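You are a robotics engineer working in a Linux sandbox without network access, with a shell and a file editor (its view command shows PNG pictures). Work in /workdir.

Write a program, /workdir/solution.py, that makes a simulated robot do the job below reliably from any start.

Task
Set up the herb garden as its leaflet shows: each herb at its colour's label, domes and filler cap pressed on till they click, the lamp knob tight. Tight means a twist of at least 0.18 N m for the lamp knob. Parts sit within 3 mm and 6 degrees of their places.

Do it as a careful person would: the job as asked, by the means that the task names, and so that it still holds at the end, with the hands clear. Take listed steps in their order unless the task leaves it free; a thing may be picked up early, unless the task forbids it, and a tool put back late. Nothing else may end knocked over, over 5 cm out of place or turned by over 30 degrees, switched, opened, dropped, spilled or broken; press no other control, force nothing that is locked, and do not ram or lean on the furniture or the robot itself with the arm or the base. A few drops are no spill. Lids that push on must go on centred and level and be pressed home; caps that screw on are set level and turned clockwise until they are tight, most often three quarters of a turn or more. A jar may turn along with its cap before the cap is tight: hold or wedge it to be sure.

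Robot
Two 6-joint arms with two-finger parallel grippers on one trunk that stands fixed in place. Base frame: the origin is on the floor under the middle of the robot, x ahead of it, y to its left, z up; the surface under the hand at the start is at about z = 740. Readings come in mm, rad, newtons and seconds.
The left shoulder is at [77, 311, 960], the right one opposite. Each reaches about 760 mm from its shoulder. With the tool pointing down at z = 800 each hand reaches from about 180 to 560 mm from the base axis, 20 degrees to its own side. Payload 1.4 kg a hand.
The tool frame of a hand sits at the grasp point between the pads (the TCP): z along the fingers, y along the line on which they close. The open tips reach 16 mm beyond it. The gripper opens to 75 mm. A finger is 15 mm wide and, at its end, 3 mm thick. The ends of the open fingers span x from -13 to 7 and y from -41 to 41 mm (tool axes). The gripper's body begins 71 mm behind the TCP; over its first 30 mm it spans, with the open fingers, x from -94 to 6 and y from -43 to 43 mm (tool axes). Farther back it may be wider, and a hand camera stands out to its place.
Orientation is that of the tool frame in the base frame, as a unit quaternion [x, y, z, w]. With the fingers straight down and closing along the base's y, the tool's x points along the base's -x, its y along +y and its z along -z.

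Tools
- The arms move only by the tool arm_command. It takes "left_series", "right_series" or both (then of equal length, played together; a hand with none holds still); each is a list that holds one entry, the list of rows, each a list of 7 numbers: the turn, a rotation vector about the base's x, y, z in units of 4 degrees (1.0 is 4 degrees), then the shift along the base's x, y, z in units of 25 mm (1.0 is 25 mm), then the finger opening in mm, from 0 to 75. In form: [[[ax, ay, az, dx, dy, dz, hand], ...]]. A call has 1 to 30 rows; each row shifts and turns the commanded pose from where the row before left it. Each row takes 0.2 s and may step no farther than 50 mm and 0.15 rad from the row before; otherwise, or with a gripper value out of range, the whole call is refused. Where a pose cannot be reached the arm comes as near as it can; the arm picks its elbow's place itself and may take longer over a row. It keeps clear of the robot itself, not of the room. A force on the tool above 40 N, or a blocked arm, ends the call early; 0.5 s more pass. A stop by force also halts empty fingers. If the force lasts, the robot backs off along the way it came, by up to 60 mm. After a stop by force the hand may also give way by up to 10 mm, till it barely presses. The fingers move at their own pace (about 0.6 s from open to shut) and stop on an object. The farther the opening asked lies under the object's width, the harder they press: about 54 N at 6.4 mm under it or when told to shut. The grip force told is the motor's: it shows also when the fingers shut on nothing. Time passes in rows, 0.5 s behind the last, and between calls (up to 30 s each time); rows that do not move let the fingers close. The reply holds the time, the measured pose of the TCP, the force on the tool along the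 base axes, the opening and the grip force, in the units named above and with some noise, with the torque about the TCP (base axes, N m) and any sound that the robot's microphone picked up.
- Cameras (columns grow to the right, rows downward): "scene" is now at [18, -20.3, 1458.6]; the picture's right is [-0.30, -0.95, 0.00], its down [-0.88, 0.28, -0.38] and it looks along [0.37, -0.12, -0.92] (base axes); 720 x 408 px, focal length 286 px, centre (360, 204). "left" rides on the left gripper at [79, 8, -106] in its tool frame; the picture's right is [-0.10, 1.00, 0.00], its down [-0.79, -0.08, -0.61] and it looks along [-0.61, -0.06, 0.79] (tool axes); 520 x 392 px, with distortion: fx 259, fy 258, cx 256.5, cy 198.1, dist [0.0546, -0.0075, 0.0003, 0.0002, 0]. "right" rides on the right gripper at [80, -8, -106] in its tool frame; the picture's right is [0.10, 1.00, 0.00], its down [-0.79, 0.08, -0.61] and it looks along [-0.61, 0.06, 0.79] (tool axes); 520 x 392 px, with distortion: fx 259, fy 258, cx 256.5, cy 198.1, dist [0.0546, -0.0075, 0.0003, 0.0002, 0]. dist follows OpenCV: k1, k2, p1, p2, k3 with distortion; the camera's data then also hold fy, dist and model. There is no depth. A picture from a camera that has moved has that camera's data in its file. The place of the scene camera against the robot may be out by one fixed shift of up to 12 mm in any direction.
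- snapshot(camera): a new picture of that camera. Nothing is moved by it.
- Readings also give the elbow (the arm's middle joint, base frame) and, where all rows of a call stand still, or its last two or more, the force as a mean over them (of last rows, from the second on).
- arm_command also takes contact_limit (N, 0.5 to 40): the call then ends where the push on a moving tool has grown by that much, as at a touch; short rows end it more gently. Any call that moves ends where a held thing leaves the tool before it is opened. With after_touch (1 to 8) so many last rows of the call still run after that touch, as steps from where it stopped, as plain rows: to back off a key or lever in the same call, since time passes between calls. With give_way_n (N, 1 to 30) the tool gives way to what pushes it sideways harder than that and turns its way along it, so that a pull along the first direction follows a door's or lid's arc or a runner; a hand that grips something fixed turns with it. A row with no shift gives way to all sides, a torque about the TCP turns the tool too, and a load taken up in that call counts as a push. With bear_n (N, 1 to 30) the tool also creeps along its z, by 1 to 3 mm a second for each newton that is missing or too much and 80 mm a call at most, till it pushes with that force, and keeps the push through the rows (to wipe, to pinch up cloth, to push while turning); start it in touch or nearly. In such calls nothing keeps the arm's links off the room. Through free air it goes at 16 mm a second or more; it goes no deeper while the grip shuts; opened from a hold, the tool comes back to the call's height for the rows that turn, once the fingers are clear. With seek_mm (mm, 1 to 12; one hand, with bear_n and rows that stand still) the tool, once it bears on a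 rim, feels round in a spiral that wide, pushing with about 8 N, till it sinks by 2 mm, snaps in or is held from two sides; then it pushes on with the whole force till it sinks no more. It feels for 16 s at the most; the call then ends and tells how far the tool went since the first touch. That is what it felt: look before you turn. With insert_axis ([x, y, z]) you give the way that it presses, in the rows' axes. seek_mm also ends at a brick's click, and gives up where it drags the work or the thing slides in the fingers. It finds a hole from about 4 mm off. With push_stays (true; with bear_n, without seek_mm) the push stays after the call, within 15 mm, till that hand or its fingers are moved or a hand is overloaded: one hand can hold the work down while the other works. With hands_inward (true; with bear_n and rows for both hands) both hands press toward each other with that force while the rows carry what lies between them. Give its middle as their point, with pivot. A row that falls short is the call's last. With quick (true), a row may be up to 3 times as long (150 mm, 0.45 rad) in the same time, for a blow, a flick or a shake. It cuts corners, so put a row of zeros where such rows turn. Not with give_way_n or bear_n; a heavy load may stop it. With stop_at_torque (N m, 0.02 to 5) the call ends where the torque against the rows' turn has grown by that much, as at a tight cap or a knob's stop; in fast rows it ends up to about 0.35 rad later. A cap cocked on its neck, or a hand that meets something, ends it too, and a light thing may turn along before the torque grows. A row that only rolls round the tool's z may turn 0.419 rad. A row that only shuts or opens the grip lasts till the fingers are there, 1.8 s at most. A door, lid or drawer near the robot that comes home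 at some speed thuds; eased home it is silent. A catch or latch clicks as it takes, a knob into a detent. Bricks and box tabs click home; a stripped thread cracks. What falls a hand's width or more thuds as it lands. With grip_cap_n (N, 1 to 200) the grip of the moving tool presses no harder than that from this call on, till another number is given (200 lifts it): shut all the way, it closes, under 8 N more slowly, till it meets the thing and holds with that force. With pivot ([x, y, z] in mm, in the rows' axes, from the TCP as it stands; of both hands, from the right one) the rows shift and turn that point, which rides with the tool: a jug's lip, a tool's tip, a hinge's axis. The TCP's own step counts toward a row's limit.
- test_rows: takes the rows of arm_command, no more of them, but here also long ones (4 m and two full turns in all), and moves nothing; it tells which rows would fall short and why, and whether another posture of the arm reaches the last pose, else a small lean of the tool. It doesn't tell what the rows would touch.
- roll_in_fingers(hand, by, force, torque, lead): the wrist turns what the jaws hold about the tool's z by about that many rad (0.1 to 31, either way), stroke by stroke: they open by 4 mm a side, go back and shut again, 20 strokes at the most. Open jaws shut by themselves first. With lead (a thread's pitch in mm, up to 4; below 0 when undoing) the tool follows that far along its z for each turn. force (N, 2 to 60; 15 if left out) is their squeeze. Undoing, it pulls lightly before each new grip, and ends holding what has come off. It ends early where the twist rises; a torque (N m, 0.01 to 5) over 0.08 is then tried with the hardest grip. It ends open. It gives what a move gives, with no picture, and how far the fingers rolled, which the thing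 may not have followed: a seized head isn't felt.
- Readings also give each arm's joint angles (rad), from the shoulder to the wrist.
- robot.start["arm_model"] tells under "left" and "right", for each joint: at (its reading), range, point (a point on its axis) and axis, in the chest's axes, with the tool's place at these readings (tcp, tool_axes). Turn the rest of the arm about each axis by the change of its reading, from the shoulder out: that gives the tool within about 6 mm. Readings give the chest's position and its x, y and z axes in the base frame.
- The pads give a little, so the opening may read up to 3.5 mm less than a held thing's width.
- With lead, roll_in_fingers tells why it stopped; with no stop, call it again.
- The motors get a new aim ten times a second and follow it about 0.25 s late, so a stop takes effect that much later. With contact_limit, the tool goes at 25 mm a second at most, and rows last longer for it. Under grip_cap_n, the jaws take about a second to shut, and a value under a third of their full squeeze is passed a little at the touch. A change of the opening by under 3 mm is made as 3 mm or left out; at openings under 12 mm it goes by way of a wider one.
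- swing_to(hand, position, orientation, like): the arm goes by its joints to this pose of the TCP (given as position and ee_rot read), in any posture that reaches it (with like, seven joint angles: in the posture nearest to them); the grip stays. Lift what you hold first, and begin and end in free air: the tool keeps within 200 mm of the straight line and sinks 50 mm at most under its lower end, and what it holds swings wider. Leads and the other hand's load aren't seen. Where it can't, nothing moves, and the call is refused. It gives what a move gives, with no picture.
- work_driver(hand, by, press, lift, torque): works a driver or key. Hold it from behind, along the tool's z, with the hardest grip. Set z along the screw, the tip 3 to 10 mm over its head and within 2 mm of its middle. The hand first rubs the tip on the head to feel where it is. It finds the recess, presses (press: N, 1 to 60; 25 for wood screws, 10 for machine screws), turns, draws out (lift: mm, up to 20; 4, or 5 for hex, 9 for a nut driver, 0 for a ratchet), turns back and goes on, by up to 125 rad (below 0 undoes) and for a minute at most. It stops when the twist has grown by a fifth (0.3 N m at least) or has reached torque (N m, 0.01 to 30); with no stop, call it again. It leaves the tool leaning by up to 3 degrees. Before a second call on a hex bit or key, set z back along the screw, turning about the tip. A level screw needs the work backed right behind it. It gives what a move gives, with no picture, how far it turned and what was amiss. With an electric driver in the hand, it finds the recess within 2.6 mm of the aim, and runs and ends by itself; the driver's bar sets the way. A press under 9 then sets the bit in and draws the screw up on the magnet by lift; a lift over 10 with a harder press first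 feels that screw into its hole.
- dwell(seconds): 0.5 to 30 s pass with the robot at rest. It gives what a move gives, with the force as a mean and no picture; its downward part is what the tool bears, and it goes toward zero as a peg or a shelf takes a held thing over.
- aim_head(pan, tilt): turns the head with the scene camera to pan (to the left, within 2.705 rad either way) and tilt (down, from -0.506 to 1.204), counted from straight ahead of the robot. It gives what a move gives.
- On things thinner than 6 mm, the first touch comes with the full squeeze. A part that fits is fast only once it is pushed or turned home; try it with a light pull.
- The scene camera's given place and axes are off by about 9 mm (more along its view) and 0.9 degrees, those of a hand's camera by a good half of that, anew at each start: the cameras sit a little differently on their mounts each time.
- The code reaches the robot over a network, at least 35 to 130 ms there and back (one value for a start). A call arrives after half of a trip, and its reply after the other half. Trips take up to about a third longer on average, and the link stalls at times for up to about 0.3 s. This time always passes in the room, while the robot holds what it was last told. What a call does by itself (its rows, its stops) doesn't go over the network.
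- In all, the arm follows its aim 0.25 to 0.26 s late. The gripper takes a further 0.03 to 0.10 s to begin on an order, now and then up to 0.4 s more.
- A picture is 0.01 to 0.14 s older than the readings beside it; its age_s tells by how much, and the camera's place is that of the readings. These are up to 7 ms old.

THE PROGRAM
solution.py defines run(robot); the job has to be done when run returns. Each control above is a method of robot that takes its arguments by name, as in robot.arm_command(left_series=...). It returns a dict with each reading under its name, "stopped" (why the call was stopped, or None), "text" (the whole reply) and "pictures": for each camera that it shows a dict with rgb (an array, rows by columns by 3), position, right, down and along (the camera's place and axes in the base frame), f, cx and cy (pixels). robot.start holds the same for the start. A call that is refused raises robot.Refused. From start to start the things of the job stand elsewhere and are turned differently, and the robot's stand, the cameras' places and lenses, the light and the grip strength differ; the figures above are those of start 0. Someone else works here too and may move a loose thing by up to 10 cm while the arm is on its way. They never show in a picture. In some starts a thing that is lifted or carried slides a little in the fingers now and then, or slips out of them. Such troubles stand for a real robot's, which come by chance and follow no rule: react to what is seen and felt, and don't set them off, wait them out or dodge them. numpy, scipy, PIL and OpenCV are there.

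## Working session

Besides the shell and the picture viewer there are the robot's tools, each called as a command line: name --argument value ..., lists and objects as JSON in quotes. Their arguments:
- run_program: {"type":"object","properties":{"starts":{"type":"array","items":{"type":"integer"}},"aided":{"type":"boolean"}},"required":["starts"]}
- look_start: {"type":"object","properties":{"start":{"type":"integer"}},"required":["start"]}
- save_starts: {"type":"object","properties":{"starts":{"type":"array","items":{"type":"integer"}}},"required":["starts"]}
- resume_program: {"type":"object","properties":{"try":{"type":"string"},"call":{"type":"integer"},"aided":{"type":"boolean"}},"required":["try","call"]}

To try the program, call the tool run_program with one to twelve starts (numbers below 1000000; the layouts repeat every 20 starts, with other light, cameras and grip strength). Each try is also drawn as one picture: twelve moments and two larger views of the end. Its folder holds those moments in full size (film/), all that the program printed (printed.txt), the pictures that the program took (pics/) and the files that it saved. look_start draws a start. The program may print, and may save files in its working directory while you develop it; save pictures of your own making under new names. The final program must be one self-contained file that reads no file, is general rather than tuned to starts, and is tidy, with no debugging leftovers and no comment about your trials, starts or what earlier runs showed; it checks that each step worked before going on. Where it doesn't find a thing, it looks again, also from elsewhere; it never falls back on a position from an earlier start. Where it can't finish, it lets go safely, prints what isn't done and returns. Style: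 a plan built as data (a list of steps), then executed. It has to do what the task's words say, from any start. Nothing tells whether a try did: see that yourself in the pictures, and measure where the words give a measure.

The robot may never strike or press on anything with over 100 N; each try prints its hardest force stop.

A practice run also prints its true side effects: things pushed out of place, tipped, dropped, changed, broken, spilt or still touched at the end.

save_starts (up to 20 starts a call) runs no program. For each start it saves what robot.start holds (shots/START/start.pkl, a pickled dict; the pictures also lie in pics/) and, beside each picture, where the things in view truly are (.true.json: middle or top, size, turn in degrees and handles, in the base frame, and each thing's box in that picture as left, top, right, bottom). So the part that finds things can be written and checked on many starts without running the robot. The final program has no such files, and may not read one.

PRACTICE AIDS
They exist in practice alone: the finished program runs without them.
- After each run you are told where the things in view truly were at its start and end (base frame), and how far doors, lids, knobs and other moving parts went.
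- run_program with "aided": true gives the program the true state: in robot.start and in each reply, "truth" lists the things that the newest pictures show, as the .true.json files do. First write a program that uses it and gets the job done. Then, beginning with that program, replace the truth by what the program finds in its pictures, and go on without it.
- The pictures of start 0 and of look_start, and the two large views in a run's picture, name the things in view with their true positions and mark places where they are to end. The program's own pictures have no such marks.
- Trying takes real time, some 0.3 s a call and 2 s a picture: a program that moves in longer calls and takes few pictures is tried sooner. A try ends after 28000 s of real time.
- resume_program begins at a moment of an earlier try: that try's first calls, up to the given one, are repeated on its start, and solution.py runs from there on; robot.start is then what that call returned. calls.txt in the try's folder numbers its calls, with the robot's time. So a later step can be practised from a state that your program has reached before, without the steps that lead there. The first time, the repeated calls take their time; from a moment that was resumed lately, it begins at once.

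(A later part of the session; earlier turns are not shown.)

```bash
cd /workdir; cat src/e_arm.py src/f_bench.py
```

```text
from c_chain import *

# ---------------------------------------------------------------- moving a soft arm

STIFFNESS = np.array([80.0, 80, 80, 10, 10, 10])          # N m per rad
SLACK = np.array([5.5, 11, 6, 5, 5, 5]) / 1000            # rad by which a joint trails its aim
PLAY = np.array([2, 0.9, 0, 0, 0.5, 0.4]) / 1000          # rad by which it trails its reading
FLAWS = np.diag(np.repeat([0.03, 3, 0.02, 3], [6, 3, 3, 3]))
BULK = np.array([(82, 0, -109, 1), (0, 0, -190, 1)])      # camera and wrist, which keep off the robot's trunk
UNSTEADY = np.diag(np.repeat([0.9, 0.004], 3))            # what steady flaws leave unexplained of the tool's pose


class Trouble(Exception):
    """A step did not go as it should."""


class Stopped(Trouble):
    """The robot ended a move early."""


class Arm:
    """Poses are true ones. They come from the joints by a chain whose flaws are learnt from the hand's camera,
    plus the error that the last picture still showed."""

    def __init__(self, robot, side):
        self.robot, self.side, self.sign = robot, side, 1 if side == "left" else -1
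        self.chain, self.ideal, self.doubt = Chain(robot.start, side), Chain(robot.start, side), FLAWS ** 2
        self.q = self.ideal.rest
        self.error, self.way, self.lead = np.zeros(6), np.zeros(6, int), np.outer([0, 1, -1], SLACK)
        self.read(robot.start)
        self.aim, self.opening = self.pose, 75
        self.mount = inverse(self.pose) @ Picture(robot.start["pictures"][side]).told
        self.held = self.grasp = None
        self.heard = ""

    def read(self, reply):
        angles = np.array(reply[self.side + "_joint angles"])[self.chain.real]
        self.q = np.clip(self.q, angles - PLAY, angles + PLAY)
        self.width, self.force = reply[self.side + "_grip_width"], np.array(reply[self.side + "_contact_force"])
        self.torque = np.array(reply[self.side + "_ft_torque"])

    @property
    def pose(self):
        return nudged(self.chain.forward(self.q)[0], self.error)

    def spread(self):
        """How far the tool's pose may be out."""
        slopes = self.chain.bending(self.q)
        return np.linalg.cholesky(slopes @ self.doubt @ slopes.T + UNSTEADY ** 2)

    def learn(self, q, true_pose):
        """Takes in where the tool was seen at these joint angles; a surprise counts for less."""
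        slopes, miss = self.chain.bending(q), between(self.chain.forward(q)[0], true_pose)
        known = slopes @ self.doubt @ slopes.T
        surprise = miss @ np.linalg.solve(known + UNSTEADY ** 2, miss)
        gain = self.doubt @ slopes.T @ np.linalg.inv(known + UNSTEADY ** 2 * (1 + surprise / 3))
        self.chain.bend(gain @ miss)
        self.doubt = self.doubt - gain @ slopes @ self.doubt + (FLAWS / 300) ** 2

    def correct(self, true_pose):
        self.learn(self.q, true_pose)
        self.error = between(self.chain.forward(self.q)[0], true_pose)

    def as_read(self, poses):
        poses = np.array(poses)
        poses[..., :3, 3] -= self.error[:3]
        poses[..., :3, :3] = spin(-self.error[3:]) @ poses[..., :3, :3]
        return poses

    def reaches(self, poses, spare=0):
        """Which of these poses are in reach, with so many mm to spare."""
        poses = self.as_read(poses)
        bulk = poses @ BULK.T
        free = np.all((bulk[..., 0, :] > 195) | (np.abs(bulk[..., 1, :]) > 230), -1)
        poses[..., :2, 3] += spare * unit(poses[..., :2, 3] - self.chain.points[0, :2])
        q, miss = self.chain.solve(poses, self.chain.rest)
        return free & (miss < 0.5) & np.all((q > self.chain.low + 0.005 * spare) & (q < self.chain.high - 0.005 * spare), -1)

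    def leaning(self, poses):
        """The poses, leant back toward the shoulder as far as it takes to reach them."""
        leans = np.radians(np.arange(0, 36, 3))
        axes = [np.cross(np.r_[unit(T[:2, 3] - self.chain.points[0, :2]), 0], UP) for T in poses]
        tries = np.array([[nudged(T, np.r_[0, 0, 0, lean * axis]) for lean in leans] for T, axis in zip(poses, axes)])
        least = self.reaches(tries.reshape(-1, 4, 4), 4).reshape(len(poses), -1).argmax(1)
        eased = np.max(least - np.abs(np.subtract.outer(range(len(poses)), range(len(poses)))), 1)
        return list(tries[np.arange(len(poses)), eased])

    def play(self, aims, rest=1, **options):
        """Commands these poses one after the other."""
        rows = []
        for aim in aims:
            step = between(self.aim, aim)
            n = int(max(np.linalg.norm(step[:3]) / 48, np.linalg.norm(step[3:]) / 0.145)) + 1
            rows += [[*(np.degrees(step[3:]) / 4 / n).tolist(), *(step[:3] / 25 / n).tolist(), float(self.opening)]] * n
            self.aim = aim
        rows += [[0.0] * 6 + [float(self.opening)]] * rest
        for first in range(0, len(rows), 30):
            reply = self.robot.arm_command(**{self.side + "_series": [rows[first:first + 30]]}, **options)
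            self.read(reply)
            self.heard += reply["text"]
            if reply["stopped"]:
                self.aim = self.ideal.forward(self.q + self.lead[self.way, range(6)])[0]
            if self.held:
                self.keep(reply["stopped"] or "")
            if reply["stopped"]:
                raise Stopped(f"the {self.side} arm stopped: {reply['stopped']}")

    def keep(self, stop):
        """Carries the held thing along, unless it has slipped out."""
        thing = self.held
        thing.pose = self.pose @ self.grasp
        if "left the tool" in stop or self.width < min(thing.kind.widths.values()) - 6:
            self.held, thing.lost = None, True
            raise Trouble(f"the {thing.name} has slipped out of the fingers")

    def follow(self, poses, loads=None, rest=1, **options):
        """One pose a row, each joint led by its friction; loads are what the tool is to exert (N, N m)."""
        self.error = self.error * np.exp(-(apart(self.pose, poses[-1]) / 80) ** 2)
        path, miss = self.chain.solve(self.as_read(poses), self.q)
        if miss.max() > 3:
            raise Trouble(f"the {self.side} arm does not reach")
        aims, turning = [], self.q.copy()
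        for k, q in enumerate(path):
            ahead = path[min(k + 1, len(path) - 1)] - turning
            moves = np.abs(ahead) > 0.0008
            self.way, turning = np.where(moves, np.sign(ahead), self.way).astype(int), np.where(moves, q, turning)
            aims.append(q + self.lead[self.way, range(6)])
            if loads is not None:
                aims[-1] += (loads[k] * np.repeat([0.001, 1], 3)) @ self.chain.forward(path[k])[1] / STIFFNESS
        self.play(self.ideal.forward(np.array(aims))[0], rest, **options)
        return path[-1] - self.q

    def line(self, goal, pace):
        """Poses on the straight way to the goal, at most `pace` mm apart, easing in at the end."""
        start = self.pose
        step = between(start, goal)
        n = int(max(np.linalg.norm(step[:3]), 250 * np.linalg.norm(step[3:])) / pace * 1.4) + 1
        return [nudged(start, step * (1 - (1 - k / n) ** 1.4)) for k in range(1, n + 1)]

    def glide(self, poses):
        """Follows poses through free air, and learns from where the joints come to rest."""
        short = self.follow(poses)
        if np.abs(short).max() < 0.04:
            self.lead[1:] += np.where(self.way == [[1], [-1]], 0.6, 0.3) * np.clip(short, -0.012, 0.012)
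            half = np.clip((self.lead[1] - self.lead[-1]) / 2, 0.5 * SLACK, 2.2 * SLACK)
            self.lead = np.clip(self.lead[1:].mean(0), -0.018, 0.018) + np.outer([0, 1, -1], half)

    def settle(self, goal, within, pace=12, point=(0, 0, 0), tries=3):
        """Goes to the goal, till the given point of the tool is within so many mm of its place."""
        for _ in range(tries):
            miss = carry(self.pose, point) - carry(goal, point)
            if np.hypot(*miss[:2]) < within and abs(miss[2]) < 0.6 + within and np.linalg.norm(between(self.pose, goal)[3:]) < 0.01 + 0.01 * within:
                break
            self.glide(self.line(goal, pace))

    def fingers(self, opening, squeeze=None):
        self.opening = opening
        self.play([], 2, **({"grip_cap_n": squeeze} if squeeze else {}))
from d_sight import *
from e_arm import *

# ---------------------------------------------------------------- what stands where

REGION = np.array([(300.0, -420), (690, 420)])
HEAD_VIEWS = [(0, 0.95), (0.35, 1.15), (-0.35, 1.15)]
HAND_VIEWS = [((350, 200, 245), 0, 12, 0), ((380, 230, 175), 0, 8, 75), ((470, 220, 200), 0, 15, 30), ((420, 190, 190), -65, 10, 50)]
PARKED = (300, 370, 275)
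SLIDE = np.diag([1, 0.4, 3, *np.radians([1.0, 4.0, 1.0])])     # how a part may shift between fingers that close along y


class Bench:
    """The things on the table, kept up from pictures."""

    def __init__(self, robot):
        self.robot, self.things, self.level = robot, [], TABLE
        self.arms = [Arm(robot, side) for side in ("left", "right")]
        self.herbs = self.extent = self.home = self.site = self.picture = None
        self.chance = np.random.default_rng(0)

    def named(self, name):
        return [thing for thing in self.things if thing.name == name]

    def one(self, name):
        return self.named(name)[0]

    def group(self, thing):
        """The thing and all that is built onto it."""
        return [thing] + [member for other in self.things if other.host is thing for member in self.group(other)]

    def standing(self, but=()):
        return [thing for thing in self.things if not (thing.lost or thing in but or any(thing is arm.held for arm in self.arms))]

    def idle(self):
        return [arm for arm in self.arms if not arm.held]

    def nearest(self, place):
        return min(self.idle(), key=lambda arm: abs(place[1] - arm.chain.points[0, 1]))

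    def hush(self):
        for arm in self.arms:
            arm.heard = ""

    def clicked(self):
        return any("snap" in arm.heard for arm in self.arms)

    def snap(self, camera):
        reply = self.robot.snapshot(camera=camera)
        for arm in self.arms:
            arm.heard += reply["text"]
        self.picture = Picture(reply["pictures"][camera])
        return self.picture

    def spot(self, arm, place, yaw=0, tilt=0):
        """The tool's pose at a place given for the left hand, as a height over the table."""
        return pose(np.multiply(place, (1, arm.sign, 1)) + self.level * UP, pointing(yaw * arm.sign, tilt))

    def find(self, picture, name, region, known, screens=(), wanted=1):
        """Upright things of this name in the picture that aren't among the known ones, the clearest first."""
        kind, rated = KIT[name], []
        for shape in [kind.shape] + [MAST_IN_STAND] * (name == "mast"):
            for score, T in search(picture, shape, kind.folds, pose(self.level * UP), *region, wanted + 1):
                thing = Thing(name, T, shape)
                if score > 0.2 and not any(other.covers(thing) for other in known if other.kind.count):
                    free = Freedom([thing], loose(4, 0, 0, 8 * bool(kind.folds)))
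                    share, count = fit([(picture, [thing], screens)], [free], (5, 3), (2, 2), placed=False)[thing]
                    rated.append((score + share * count / (count + 4), Thing(name, thing.pose)))
        found = []
        for merit, thing in sorted(rated, key=lambda pair: -pair[0]):
            if merit > 0.9 and len(found) < wanted and not any(other.covers(thing) for other in found):
                found.append(thing)
        return found

    def lacking(self):
        return [name for name, kind in KIT.items() if len(self.named(name)) < kind.count]

    def gather(self, picture, screens=()):
        """Adds the parts that are still lacking."""
        for name in self.lacking():
            for thing in self.find(picture, name, REGION, self.things, screens, KIT[name].count - len(self.named(name))):
                self.things.append(thing)
                if name in STANDS_IN:
                    thing.stand = Thing(STANDS_IN[name], thing.pose)
                    self.things.append(thing.stand)

    def calibrate(self, arm, shots):
        """Finds how the camera sits on the hand, from the fingers in these (picture, opening)."""
        views = [(picture, [Thing("finger", pose((0, side * width / 2, 0)), FINGERS[side]) for side in (1, -1)],
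                  [Thing("hand", np.eye(4), BODY)]) for picture, width in shots]
        pictures = [picture for picture, _ in shots]
        for picture in pictures:
            picture.pose = arm.mount
        mount = Freedom(pictures, loose(4, 4, 0.5, 0.5), arm.mount[:3, 3])
        scatter(views[0], mount, 1)
        fit(views, [mount], (6, 5, 4), (3, 2, 2), placed=False)
        arm.mount = pictures[0].pose

    def adjust(self, views):
        """Sets the cameras and the things right together."""
        stands = [thing.stand for thing in self.things]
        groups = [[thing] + [thing.stand] * bool(thing.stand) for thing in self.things if thing not in stands]
        fit(views, [Freedom([picture, *hand], loose(8, 8, 2, 2), picture.pose[:3, 3]) for picture, _, hand in views]
            + [Freedom(group, loose(6, 0, 0, 4 * bool(group[0].kind.folds))) for group in groups], (5, 4, 3), (3, 2, 2))
        points = np.vstack([carry(thing.pose, thing.shape.points) for thing in self.things if thing.kind.count])
        self.extent = np.array([points.min(0), points.max(0)])[:, :2]

    def add_mat(self, views):
        """Takes the rim of the mat, on whose middle the kit lies, as a landmark if it shows."""
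        mat, rated = Thing("mat", np.eye(4)), []
        views = [(picture, [mat], self.things + hand) for picture, _, hand in views]
        for offset in itertools.product((-7, 3), repeat=2):
            mat.pose = pose((*self.extent.mean(0) + offset, self.level), about("z", yaw_of(self.one("tank").pose)))
            fit(views, [Freedom([mat], loose(5, 0, 0, 2))], (6, 5, 4), (3, 2))
            merit = np.mean([np.prod(Outline(*view, True).agreement()[mat]) for view in views])
            rated.append((merit, mat.pose))
        mat.pose = best(rated)
        print("  mat", [round(m) for m, _ in rated])
        if max(merit for merit, _ in rated) > 30:
            self.things.append(mat)

    def survey(self):
        """Finds all the parts, how the hands' cameras sit, and how the arms err."""
        for arm in self.arms:
            arm.glide(arm.line(self.spot(arm, PARKED), 35))
        for pan, tilt in HEAD_VIEWS:
            self.robot.aim_head(pan=pan, tilt=tilt)
            scene = self.snap("scene")
            if self.things:
                refit((scene, self.things, []), Freedom([scene], loose(5, 5, 1, 1), scene.pose[:3, 3]), (0, 1))
            self.gather(scene)
            if not self.lacking():
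                break
        if len(self.things) < 3:
            raise Trouble("the kit is not to be seen")
        views, stops = [(scene, self.things, [])], []
        for arm in self.arms:
            shots = []
            for place, yaw, tilt, opening in HAND_VIEWS:
                arm.opening = opening
                arm.glide(arm.leaning(arm.line(self.spot(arm, place, yaw, tilt), 35)))
                arm.fingers(opening)
                shots.append((self.snap(arm.side), arm.width, arm.q, arm.pose))
            arm.glide(arm.line(self.spot(arm, PARKED), 35))
            self.calibrate(arm, [shot[:2] for shot in shots])
            for picture, width, q, tool in shots:
                picture.pose, hand = tool @ arm.mount, hand_parts(tool, width)
                shares = refit((picture, self.things, hand), Freedom([picture, *hand], loose(8, 8, 2.5, 2.5), picture.pose[:3, 3]), (1, 1.5, 2))
                print("  view", round(share_of(shares, self.things, 200)[0], 2), between(tool, picture.pose @ inverse(arm.mount)) * np.repeat([1, 57], 3))
                self.gather(picture, hand)
                views.append((picture, self.things, hand))
                stops.append((arm, q, tool, picture))
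        if self.lacking():
            raise Trouble("not found: " + ", ".join(self.lacking()))
        self.adjust(views)
        self.add_mat(views)
        self.adjust(views)
        self.read_labels(scene)
        shift = np.mean([between(picture.pose @ inverse(arm.mount), tool)[:3] for arm, _, tool, picture in stops], 0)
        move(self.things, pose(shift))
        self.level, self.extent = self.level + shift[2], self.extent + shift[:2]
        for arm, q, _, picture in stops:
            arm.learn(q, pose(shift) @ picture.pose @ inverse(arm.mount))
        self.home = self.one("tank").pose
        self.site = pose(self.one("deck").pose[:3, 3] + (4, 0, 0), self.home[:3, :3])

    def read_labels(self, picture):
        """Which herb belongs in which hole."""
        deck = self.one("deck")
        spots = np.array([(x + dx, y + dy, DECK_TOP) for x, y in LABELS for dx in (-2, 0, 2) for dy in range(-15, 16, 3)])
        seen = hues(picture.sample(picture.project(carry(deck.pose, spots)))).reshape(len(LABELS), -1, 3)[..., 1:].mean(1)
        seen = unit(seen - hues(GREY)[1:])
        self.herbs = max(itertools.permutations(HERBS),
                         key=lambda order: np.sum(seen * unit(hues([HERBS[herb] for herb in order])[:, 1:] - hues(GREY)[1:])))
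        deck.shape = Shape(deck_solids(self.herbs))

    def freedom(self, thing):
        """How a thing that is in focus may be out."""
        turn = 1.5 * bool(thing.kind.folds or not thing.upright)
        if thing.in_stand:
            return Freedom([thing], loose(0.5, 0, 0.3, turn), thing.pose[:3, 3])
        play = 0.5 * bool(thing.host or abs(thing.pose[2, 3] - self.level) > 1)
        return Freedom(self.group(thing), loose(1.5, play, play, turn))

    def find_again(self, thing, screens, share):
        """Looks round a thing that shows badly, and moves it to where it shows clearly better."""
        group, was = self.group(thing), thing.pose
        others = self.standing(group)
        view, rated = (self.picture, group, others + screens), [(max(0.6, share + 0.3), was)]
        if not thing.in_stand:
            rated.append((share_of(refit(view, Freedom(group, loose(4, 0, 0, 4 * bool(thing.kind.folds))), (0, 2)), group)[0], thing.pose))
        for found in self.find(self.picture, thing.name, np.clip(was[:2, 3] + [[-130], [130]], *REGION), others, screens):
            if not (thing.stand and np.linalg.norm(between(thing.stand.pose, found.pose)[:3]) < 25):
                turn = yaw_of(was) - yaw_of(found.pose)
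                move(group, found.pose @ pose(turn=about("z", (turn, 0, 180 * round(turn / 180))[thing.kind.folds])) @ inverse(thing.pose))
                rated.append((share_of(fit([view], [self.freedom(thing)], (3, 2)), group)[0], thing.pose))
        move(group, best(rated) @ inverse(thing.pose))
        if apart(was, thing.pose) > 1: print("  moved", thing.name, round(share, 2), [round(m, 2) for m, _ in rated], between(was, thing.pose)[:3])

    def align(self, arm, hand, landmarks, focus, placed):
        """Sets the hand right by the landmarks, then all that its picture shows together."""
        picture, things, held = self.picture, self.standing(), [arm.held] if arm.held else []
        camera = Freedom([picture, *hand, *held], arm.spread(), arm.pose[:3, 3])
        refit((picture, landmarks, self.standing(landmarks) + hand + held), camera, (0, 1.5, 4), -0.15)
        shares, freedoms = Outline(picture, things, hand + held, True).agreement(), []
        for thing in (thing for thing in things if not thing.host and thing is not placed):
            share, count = share_of(shares, self.group(thing))
            if thing.kind.count and (share < 0.5 and count > 8 if thing is focus else share < 0.2 and count > 30):
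                self.find_again(thing, hand + held, share)
            if thing is not focus and count > 8:
                freedoms.append(Freedom(self.group(thing), loose(0.5, 0, 0, 0.3 * bool(thing.kind.folds))))
        sought = [self.freedom(focus)] if focus else []
        sought += [Freedom([placed], loose(0.5, 2, 1.5, 2 * bool(placed.kind.folds)))] if placed else []
        shares = fit([(picture, things + held, hand)], [camera, *sought, *freedoms], (4, 3, 2, 2))
        for free in freedoms:
            free.go(0.2 * free.moved)
        return shares

    def look(self, arm, focus=None, placed=None):
        """Sets the arm, what it holds and the thing in focus right by a picture from the hand; a part just placed
        may lie any way. Tells how well each thing shows, and at how many points."""
        picture, things, held = self.snap(arm.side), self.standing(), [arm.held] if arm.held else []
        picture.pose, hand = arm.pose @ arm.mount, hand_parts(arm.pose, arm.width)
        movers, rated = [picture, *hand, *held, *things], []
        were = [mover.pose for mover in movers]
        for doubted in ([], self.group(focus)) if focus else [[]]:
            put(movers, were)
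            shares = self.align(arm, hand, self.standing(doubted), focus, placed)
            rated.append((share_of(shares, things, 200)[0], (shares, [mover.pose for mover in movers])))
            if rated[0][0] > 0.68:
                break
        shares, poses = best(rated)
        put(movers, poses)
        arm.correct(picture.pose @ inverse(arm.mount))
        if held and not arm.held.shape.clear:
            slide = Freedom(held, np.kron(np.eye(2), about("z", yaw_of(arm.pose))) @ SLIDE, carry(arm.pose, PAD))
            refit((picture, held, things + hand), slide, (0, 2), 0.15, 0.55)
            arm.grasp = inverse(arm.pose) @ arm.held.pose
        return shares
```

```bash
cd /workdir; cat src/g_way.py src/h_skills.py
```

```text
from f_bench import *

# ---------------------------------------------------------------- keeping clear

class Relief:
    """How high things stand over the bench, each widened by some margins. Round the kit other things may stand."""
    CELL, CORNER, CELLS, MARGINS = 2.0, np.array([120.0, -560]), (360, 560), np.array([0, 2, 4, 6, 10, 16])

    def __init__(self, bench, without=()):
        x, y = np.indices(self.CELLS) * self.CELL + self.CORNER[:, None, None]
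        low, high = bench.extent
        aside = np.clip(2 * (np.maximum(y - high[1], low[1] - y) - 25), 0, 110)
        height = (bench.level + np.where(x > high[0] + 50, 290, aside)).astype(np.float32)
        tops = []
        for thing in bench.things:
            if not (thing.lost or thing in without):
                upward = thing.shape.normals @ thing.pose[2, :3] > 0.2
                tops += list(carry(thing.pose, thing.shape.points)[thing.shape.faces[upward]])
        built = np.zeros_like(height)
        for face in sorted(tops, key=lambda face: face[:, 2].max()):
            cells = np.round((face[:, :2] - self.CORNER) / self.CELL).astype(np.int32)
            cv2.fillConvexPoly(built, cells[:, ::-1].copy(), float(face[:, 2].max()))
        discs = [cv2.getStructuringElement(cv2.MORPH_ELLIPSE, (margin + 1, margin + 1)) for margin in self.MARGINS]
        self.heights = np.dstack([cv2.dilate(np.maximum(height, built), disc) for disc in discs])

    def under(self, poses, points):
        """The height of each point at each pose, and the widened heights under it."""
        poses = np.asarray(poses, np.float32)
        at = points.astype(np.float32) @ poses[:, :3, :3].swapaxes(1, 2) + poses[:, None, :3, 3]
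        cells = np.clip(np.round((at[..., :2] - self.CORNER) / self.CELL).astype(int), 0, np.subtract(self.CELLS, 1))
        return at[..., 2], self.heights[cells[..., 0], cells[..., 1]]

    def room(self, poses, points, landing):
        """How many mm the points keep clear at each pose. What lies just under the landing ones is harmless."""
        rooms = []
        for some in np.array_split(poses, len(poses) * len(points) // 10 ** 6 + 1):
            z, heights = self.under(some, points)
            heights -= 8 * ((heights < z.min(1)[:, None, None]) & np.reshape(landing, (-1, 1)))
            rooms.append(np.minimum(z[..., None] - heights, self.MARGINS).max(2).min(1))
        return np.concatenate(rooms)

    def lift(self, poses, points):
        """How much higher each pose has to be to keep well clear."""
        z, heights = self.under(poses, points)
        return np.maximum((heights[..., -1] - z).max(1) + self.MARGINS[-1], 0)

    def ground(self, poses, shape):
        """How much higher than on the mat a shape comes to rest at each pose."""
        z, heights = self.under(poses, shape.middle + 0.8 * (shape.skin(shape.radius / 3) - shape.middle))
        return (heights[..., 0] - z).max(1) + z.min(1) - self.heights.min()


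def travel(bench, arm, goal):
    """Up, over all that is in the way, and to the goal or as low over it as keeps well clear."""
    points = hand_points(max(arm.width, arm.opening))
    if arm.held:
        points = np.r_[points, carry(arm.grasp, arm.held.shape.skin(8))]
    start, relief = arm.pose, Relief(bench, [arm.held])
    step = between(start, goal)
    shares = np.linspace(0, 1, int(max(np.linalg.norm(step[:2]), 200 * np.linalg.norm(step[3:])) / 10) + 2)
    way = [blend(start, goal, share) for share in shares]
    z = np.array([T[2, 3] for T in way])
    safe = maximum_filter1d(z + relief.lift(way, points) - step[2] * shares, 5) + step[2] * shares
    safe = np.minimum(np.maximum.accumulate(safe), np.maximum.accumulate(safe[::-1])[::-1])
    corners = [start] + [raised(T, height) for T, height in zip(way, safe - z)]
    steps = np.array([between(a, b) for a, b in zip(corners, corners[1:])])
    length = np.r_[0, np.cumsum(np.linalg.norm(steps * [1, 1, 1.5, 250, 250, 250], axis=1) + 1e-6)]
    n = int(length[-1] / (20 if arm.held else 28) * 1.25) + 2
    time = np.arange(1, n + 1) / n
    marks = np.interp(length[-1] * (time - 0.1 * np.sin(2 * np.pi * time)), length, np.arange(len(length)) - 1e-9)
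    arm.glide(arm.leaning([nudged(corners[int(mark)], steps[int(mark)] * (mark - int(mark))) for mark in marks]))


def park(bench, arm):
    if np.linalg.norm(between(arm.pose, bench.spot(arm, PARKED))[:3]) > 60:
        travel(bench, arm, bench.spot(arm, PARKED))


def only(bench, arm):
    """Gets the other hand out of the way."""
    for other in bench.idle():
        if other is not arm:
            park(bench, other)


# ---------------------------------------------------------------- choosing grasps and places

TILTS, YAWS = np.arange(0, 46, 3), np.arange(-90, 91, 15)


@dataclasses.dataclass
class Grasp:
    """An arm, its tool's pose on a thing, the thing's width there, and the pose to which the arm can bring it."""
    arm: Arm
    tool: np.ndarray
    width: float
    goal: np.ndarray = None


def lowest_tip(turn):
    return min(TIPS, key=lambda corner: corner @ turn[2, :3])


def gripping(tips, yaw, tilt):
    """The tool in a part's frame: the pads on its upright axis, the fingertips down to that height."""
    turn = pointing(yaw, tilt)
    return pose([*-(turn @ PAD)[:2], tips - turn[2] @ lowest_tip(turn)], turn)


def strain(arm, relief, tools, width, lift):
    """What speaks against each of these poses: being out of reach, or close to things."""
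    tools, points = np.array(tools), hand_points(width)
    cost, good = np.full(len(tools), np.inf), arm.reaches(tools, 12) & arm.reaches(raised(tools, lift), 6)
    if good.any():
        room = relief.room(tools[good], points, points[:, 2] > -25)
        facing = np.degrees(np.arctan2(*(tools[good, :2, 3] - arm.chain.points[0, :2]).T[::-1]))
        twist = np.abs((np.array([yaw_of(T) for T in tools[good]]) - facing / 2 + 180) % 360 - 180)
        cost[good] = np.where(room > 1, 60 / np.maximum(room, 1) + 0.04 * twist, np.inf)
    return cost


def choose_grasp(bench, thing, goal, rise):
    """The best grasp to bring an upright thing to its goal, which is turned to suit if the thing is round; or None."""
    kind, relief, rated = thing.kind, Relief(bench, [thing]), [(-np.inf, None)]
    turns = (0, 180) if kind.folds else YAWS - yaw_of(thing.pose)
    holds = [(yaw + turn, width) for yaw, width in kind.widths.items() for turn in turns]
    tools = np.array([[pose((kind.hold, 0, 0)) @ gripping(kind.tips, yaw, tilt) for tilt in TILTS] for yaw, _ in holds])
    if kind.folds != 1:
        turn = yaw_of(inverse(goal) @ thing.pose)
        goal = goal @ pose(turn=about("z", 180 * round(turn / 180) if kind.folds else turn))
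    for arm in bench.idle():
        taking, leaving = np.zeros((2, len(holds), len(TILTS)))
        for k, (_, width) in enumerate(holds):
            taking[k] = strain(arm, relief, thing.pose @ tools[k], width + 16, 40)
            leaving[k] = strain(arm, relief, goal @ tools[k], width + 8, rise)
        cost = taking[:, None] + leaving + 0.25 * np.abs(TILTS - 8)
        for i, j, k in np.argwhere(cost < np.inf):
            turn = holds[j][0] - holds[i][0]
            if not kind.folds or turn % (360 / kind.folds) == 0:
                rated.append((-cost[i, j, k], Grasp(arm, tools[i, k], holds[i][1], goal @ pose(turn=about("z", turn)))))
    return best(rated)


def any_grasps(bench, relief, thing, T, steepest=180):
    """(cost, grasp) for the ways to take a thing that lies anyhow at T, the tool tilted on it by so much at most."""
    kind, found = thing.kind, []
    turns = (0, 180) if kind.folds else np.degrees(np.arctan2(T[2, 1], T[2, 0])) + np.arange(0, 360, 30)
    at, floor = carry(T, (kind.hold, 0, min(kind.tips + 7, kind.height - 4))), T[2, 3] - thing.shape.depth(T) + 3
    for (yaw, width), arm in itertools.product(kind.widths.items(), bench.idle()):
        axes = [T[:3, :3] @ pointing(yaw + turn, tilt) for turn in turns for tilt in range(-steepest, steepest + 1, 5)]
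        tools = [pose(at - R @ PAD, R) for R in axes if R[2, 2] < -0.45 and abs(R[2, 1]) < 0.26]
        tools = [raised(tool, max(floor - carry(tool, lowest_tip(tool))[2], 0)) for tool in tools]
        for cost, tool in zip(strain(arm, relief, tools, width + 16, 40) if tools else (), tools):
            found += [(cost + 10 * (1 + tool[2, 2]), Grasp(arm, inverse(T) @ tool, width))] * int(cost < np.inf)
    return sorted(found, key=lambda pair: pair[0])


def free_places(bench, relief, thing, grasp, tipped=0):
    """(cost, pose) for the places where a thing so held can be left, tipped by so much about the line of the grip."""
    turn = about("y", tipped) @ about("z", -yaw_of(grasp.tool))
    if (turn @ grasp.tool[:3, 2])[2] > -0.3:
        return []
    if thing.name == "mast" and abs(tipped) < 20:
        places, costs = thing.stand.pose @ [pose(turn=about("z", yaw)) for yaw in (0, 180)], 0
    else:
        low, high = bench.extent
        draws = bench.chance.uniform([*low, 0], [*high, 24], (600, 3))
        places = np.array([pose((x, y, bench.level + thing.shape.depth(turn)), about("z", 15 * int(k)) @ turn) for x, y, k in draws])
        places = np.r_[places, [lying(thing.taken_at, bench.level)]] if tipped == 0 else places
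        plans = (places[:, :2, :3] @ thing.shape.points.T + places[:, :2, 3:]).swapaxes(1, 2)
        room = relief.room(raised(places, 8), thing.shape.skin(8), True) * np.all((plans > low - 5) & (plans < high + 5), (1, 2))
        places, costs = places[room > 3], 60 / room[room > 3]
    costs = costs + strain(grasp.arm, relief, places @ grasp.tool, grasp.width + 11, 30) if len(places) else ()
    return sorted((pair for pair in zip(costs, places) if pair[0] < np.inf), key=lambda pair: pair[0])


def choose_turn(bench, thing):
    """The best grasp to set a thing that lies badly upright, else on its side where it can be set upright next."""
    relief, thing.taken_at = Relief(bench, [thing]), thing.pose
    grasps = any_grasps(bench, relief, thing, thing.pose)
    for tips in ((0, 7, -7), (85, -85, 100, -100, 180)):
        rated = []
        for (cost, grasp), tipped in itertools.product(grasps, tips):
            for more, place in free_places(bench, relief, thing, grasp, tipped)[:6] if len(rated) < 60 else ():
                ahead = [0] if abs(tipped) < 20 else [after for after, _ in any_grasps(bench, relief, thing, place, 55)] + [40]
                rated.append((-cost - more - 0.4 * abs(tipped) - ahead[0], dataclasses.replace(grasp, goal=place)))
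        if rated:
            return best(rated)
    raise Trouble(f"no hand can take the {thing.name} where it lies")
from g_way import *

# ---------------------------------------------------------------- handling parts

DRAG = 3.0                                                # N that it takes to slide the empty tank
PECKS = np.array([(0, 0), (1, 0), (-1, 0), (0, 1), (0, -1), (2, 0), (-2, 0), (1, 1), (-1, -1), (1, -1), (-1, 1), (3, 0), (-3, 0)]) * (1.7, 1.2)
TIGHT = 0.3                                               # N m, well over what is asked: the reading is rough


def downward(forces):
    return np.outer(forces, [0, 0, -1, 0, 0, 0])


def behold(bench, arm, thing):
    """Looks at a thing, which has to be there."""
    share, count = share_of(bench.look(arm, thing), bench.group(thing))
    if share < 0.3 and (count > 30 or not arm.held):
        thing.lost = not thing.host and bool(thing.kind.count)
        raise Trouble(f"the {thing.name} is not where it was")


def servo(bench, arm, goal, focus, within, point=TIP, looks=3):
    """Moves and looks by turns till that point of the tool is at its place; goal() follows what is seen."""
    for _ in range(looks):
        was = focus.pose
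        arm.settle(goal(), within, point=point, tries=2)
        bench.look(arm, focus)
        if apart(was, focus.pose) > 10:
            raise Trouble(f"the {focus.name} has moved")
        miss = carry(arm.pose, point) - carry(goal(), point)
        if np.hypot(*miss[:2]) < within + 0.3 and abs(miss[2]) < 1 + within:
            break
    if np.linalg.norm(miss) > within + 7:
        raise Trouble(f"the {arm.side} hand does not get to the {focus.name}")


def take(bench, thing, choose, lift=24, blind=False):
    """Picks a thing up by the grasp that choose() gives, and chooses anew if the thing has moved meanwhile."""
    kind = thing.kind
    for _ in range(4):
        grasp, planned = choose(), thing.pose
        if not grasp:
            raise Trouble(f"no hand can bring the {thing.name} to its place")
        arm, tool = grasp.arm, grasp.tool
        only(bench, arm)
        arm.opening = grasp.width + 16
        over = carry(planned, thing.shape.points)[:, 2].max() - carry(planned @ tool, TIP)[2] + 10
        back = pose(over * UP if over < 70 else about("z", yaw_of(planned @ tool)) @ (-45, 0, 10))
        travel(bench, arm, back @ planned @ tool)
        bench.look(arm) if blind else behold(bench, arm, thing)
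        if apart(planned, thing.pose) < 15:
            break
    arm.settle(back @ thing.pose @ tool, 2.5, tries=2)
    servo(bench, arm, lambda: thing.pose @ tool, thing, 1.2)
    arm.fingers(0, kind.squeeze)
    if abs(arm.width - grasp.width) > 4.5:
        thing.lost = True
        raise Trouble(f"the fingers missed the {thing.name}")
    for focus in (thing, None):
        closing = arm.pose[:3, 1]
        thing.pose = pose(closing * (closing @ carry(arm.pose, PAD) - closing @ carry(thing.pose, (kind.hold, 0, kind.tips)))) @ thing.pose
        if focus:
            bench.look(arm, focus)
    arm.held, arm.grasp, thing.taken_at = thing, inverse(arm.pose) @ thing.pose, thing.pose
    bench.hush()
    arm.glide(arm.line(raised(arm.pose, lift), 6))
    return grasp


def let_go(arm):
    """Opens the fingers a little and draws them up."""
    arm.held = None
    arm.fingers(min(arm.width + 11, 75))
    arm.glide(arm.leaning(arm.line(raised(arm.pose, 25), 8)))


def put_down(bench, arm, place):
    """Sets the held part on the mat, or into its stand."""
    part = arm.held
    if part.stand and np.allclose(place[:3, 3], part.stand.pose[:3, 3], atol=5):
        insert(bench, arm, part.stand, pose(turn=(inverse(part.stand.pose) @ place)[:3, :3]), part.stand.kind.height, 0.6, 3)
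    else:
        travel(bench, arm, raised(place, 12) @ inverse(arm.grasp))
        for height in (4, 4, -1.5):
            bench.look(arm)
            arm.follow(arm.line(raised(place, height) @ inverse(arm.grasp), 4))
    part.lost = not part.upright
    part.pose = part.pose if part.lost else lying(part.pose, bench.level)
    let_go(arm)
    if not part.lost:
        behold(bench, arm, part)


def insert(bench, arm, host, seat, depth, within, push):
    """Brings the held part into its seat on the host, which it enters from so many mm above."""
    part = arm.held

    def goal(height, aside=(0, 0)):
        return pose(about("z", yaw_of(arm.pose)) @ (*aside, height)) @ host.pose @ seat @ inverse(arm.grasp)

    def height():
        return part.pose[2, 3] - (host.pose @ seat)[2, 3]

    for _ in range(3):
        was = host.pose
        travel(bench, arm, goal(depth + 12))
        behold(bench, arm, host)
        if apart(was, host.pose) < 15:
            break
    for aside in PECKS:
        servo(bench, arm, lambda: goal(depth + 3, aside), host, within, arm.grasp[:3, 3])
        arm.follow(arm.line(goal(max(depth - 6, -1), aside), 3))
        bench.look(arm, host)
        if height() < depth - 3:
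            break
        arm.glide(arm.line(goal(depth + 3, aside), 4))
    else:
        raise Trouble(f"the {part.name} does not go in")
    for load in (load for load in (0, 3, 6, 9, 13, 18, 24) if load <= push):
        if height() < 1.2:
            break
        way = arm.line(goal(-1.5), 5)
        arm.follow(way + way[-1:], downward([0] * len(way) + [load]))
        bench.look(arm, host)
    arm.follow([raised(arm.pose, -0.5)] * 2)


def press(bench, arm, part, host, force):
    """Presses on a part with the shut fingertips, harder and harder, till it clicks or the force is reached."""
    top = part.pose @ pose(part.kind.height * UP)
    turn = arm.leaning([pose(top[:3, 3] + 50 * UP, pointing(np.clip(yaw_of(arm.pose), -45, 45), 6))])[0][:3, :3]
    top = inverse(host.pose) @ top

    def goal(height):
        return pose((host.pose @ top)[:3, 3] + height * UP - turn @ lowest_tip(turn), turn)

    only(bench, arm)
    travel(bench, arm, goal(14))
    arm.fingers(0, 10)
    servo(bench, arm, lambda: goal(6), host, 1.2)
    arm.follow(arm.line(goal(-1), 3), rest=0)
    load = 0
    with contextlib.suppress(Stopped):
        while load < force and not bench.clicked() and (goal(0) - arm.pose)[2, 3] < 4 + load / 6:
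            load += 4
            arm.follow([goal(-2)] * 2, downward([load - 2, load]))
            print("   pressed", load, arm.force, between(goal(0), arm.pose)[:3], bench.clicked())
        arm.follow([goal(-2)] * 3, downward(load * np.array([0.6, 0.3, 0])), rest=0)
    arm.follow(arm.leaning([goal(5), goal(15), goal(25)]))


def draw_tank(bench, goal):
    """Draws the empty tank over the mat by its front wall."""
    tank = bench.one("tank")
    arm = take(bench, tank, lambda: choose_grasp(bench, tank, goal, 30), lift=2).arm
    tool = inverse(arm.grasp)
    for _ in range(7):
        step = between(tank.pose, goal)
        if np.hypot(*step[:2]) < 7:
            break
        way = arm.line(raised(nudged(goal, -step * [1, 1, 0, 0, 0, 1] * max(0, 1 - 70 / np.hypot(*step[:2]))), 2) @ tool, 10)
        arm.follow(way, [np.r_[DRAG * unit(step[:2]), 0, 0, 0, 0]] * len(way))
        bench.look(arm)
    arm.follow(arm.line(lying(tank.pose, bench.level) @ inverse(arm.grasp), 4))
    tank.pose = lying(tank.pose, bench.level)
    let_go(arm)
    behold(bench, arm, tank)
    park(bench, arm)


def push_tank(bench, goal):
    """Pushes the tank away over the mat, with the back of an open finger flat on its front wall."""
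    tank = bench.one("tank")
    arm = bench.nearest(tank.middle)
    turn = about("y", -9) @ pointing(-90 * arm.sign, 0)
    tool = pose((-TANK[0], 0, 50) - turn @ (-8, 42.5 * arm.sign, 0), turn)
    only(bench, arm)
    arm.opening, load = 75, 2.5 * DRAG
    travel(bench, arm, tank.pose @ pose((-25, 0, 0)) @ tool)
    bench.look(arm, tank)
    servo(bench, arm, lambda: tank.pose @ pose((-6, 0, 0)) @ tool, tank, 1.5)
    for _ in range(16):
        step = between(tank.pose, goal) * [1, 1, 0, 0, 0, 1]
        left = step[:3] @ tank.pose[:3, 0]
        if left < 5:
            break
        aim = nudged(tank.pose, step * min(0.5, 30 / left))
        way = arm.line(aim @ tool, 5)
        arm.follow(way, [np.r_[load * tank.pose[:3, 0], 0, 0, 0]] * len(way))
        short = (aim @ tool - arm.pose)[:3, 3] @ tank.pose[:3, 0]
        load = np.clip(load + 0.1 * short, 0, 12)
        move(bench.group(tank), aim @ pose((-short, 0, 0)) @ inverse(tank.pose))
        if share_of(bench.look(arm, tank), bench.group(tank))[0] < 0.4:
            break
        print("   pushed", round(left), round(short), round(load, 1), between(tank.pose, goal) * np.repeat([1, 57.3], 3))
    arm.follow(arm.line(tank.pose @ pose((-30, 0, 0)) @ tool, 6))
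    bench.look(arm, tank)
    park(bench, arm)


def screw(bench, knob):
    """Turns the knob clockwise, stroke by stroke, till two strokes in a row end at the torque."""
    lamp, yaws, tilt = knob.host, np.arange(120, -121, -6), 30

    def hold(yaw):
        axis = knob.pose @ pose(turn=about("z", -yaw_of(knob.pose)))
        return axis @ gripping(knob.kind.tips, yaw, tilt)

    arm, yaws = max(((arm, yaws[arm.reaches([hold(yaw) for yaw in yaws], 16)]) for arm in bench.arms), key=lambda pair: len(pair[1]))
    if len(yaws) < 6:
        raise Trouble("the knob is out of reach")
    only(bench, arm)
    arm.opening, stops = 42, 0
    travel(bench, arm, raised(hold(yaws[0]), 25))
    bench.look(arm, lamp)
    for stroke in range(60):
        servo(bench, arm, lambda: hold(yaws[0]), lamp, 2, PAD, 2)
        arm.fingers(0, knob.kind.squeeze)
        if abs(arm.width - knob.kind.widths[0]) > 4.5:
            let_go(arm)
            if bench.look(arm, lamp, knob)[knob][0] < 0.3:
                knob.host, knob.lost = None, True
            raise Trouble("the fingers missed the knob")
        try:
            arm.follow([hold(yaw) for yaw in yaws[1:]], downward(np.linspace(1.5, 0, len(yaws) - 1)), stop_at_torque=TIGHT)
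            stops = 0
        except Stopped:
            stops += 1
        print("   stroke", stroke, stops, yaws[0], round(yaw_of(arm.pose)), arm.force, 100 * arm.torque, arm.width, "knob", (inverse(lamp.pose) @ knob.pose)[:3, 3], "lamp", np.degrees(spin_of(lamp.pose)))
        arm.fingers(42)
        if stops or stroke % 3 == 2:
            bench.look(arm, lamp, knob)
        if stops == 2:
            return arm.glide(arm.leaning(arm.line(raised(arm.pose, 35), 8)))
        arm.glide([hold(yaw) for yaw in np.linspace(yaw_of(arm.pose), yaws[0], len(yaws) * 2 // 3)])
    raise Trouble("the knob does not get tight")
```

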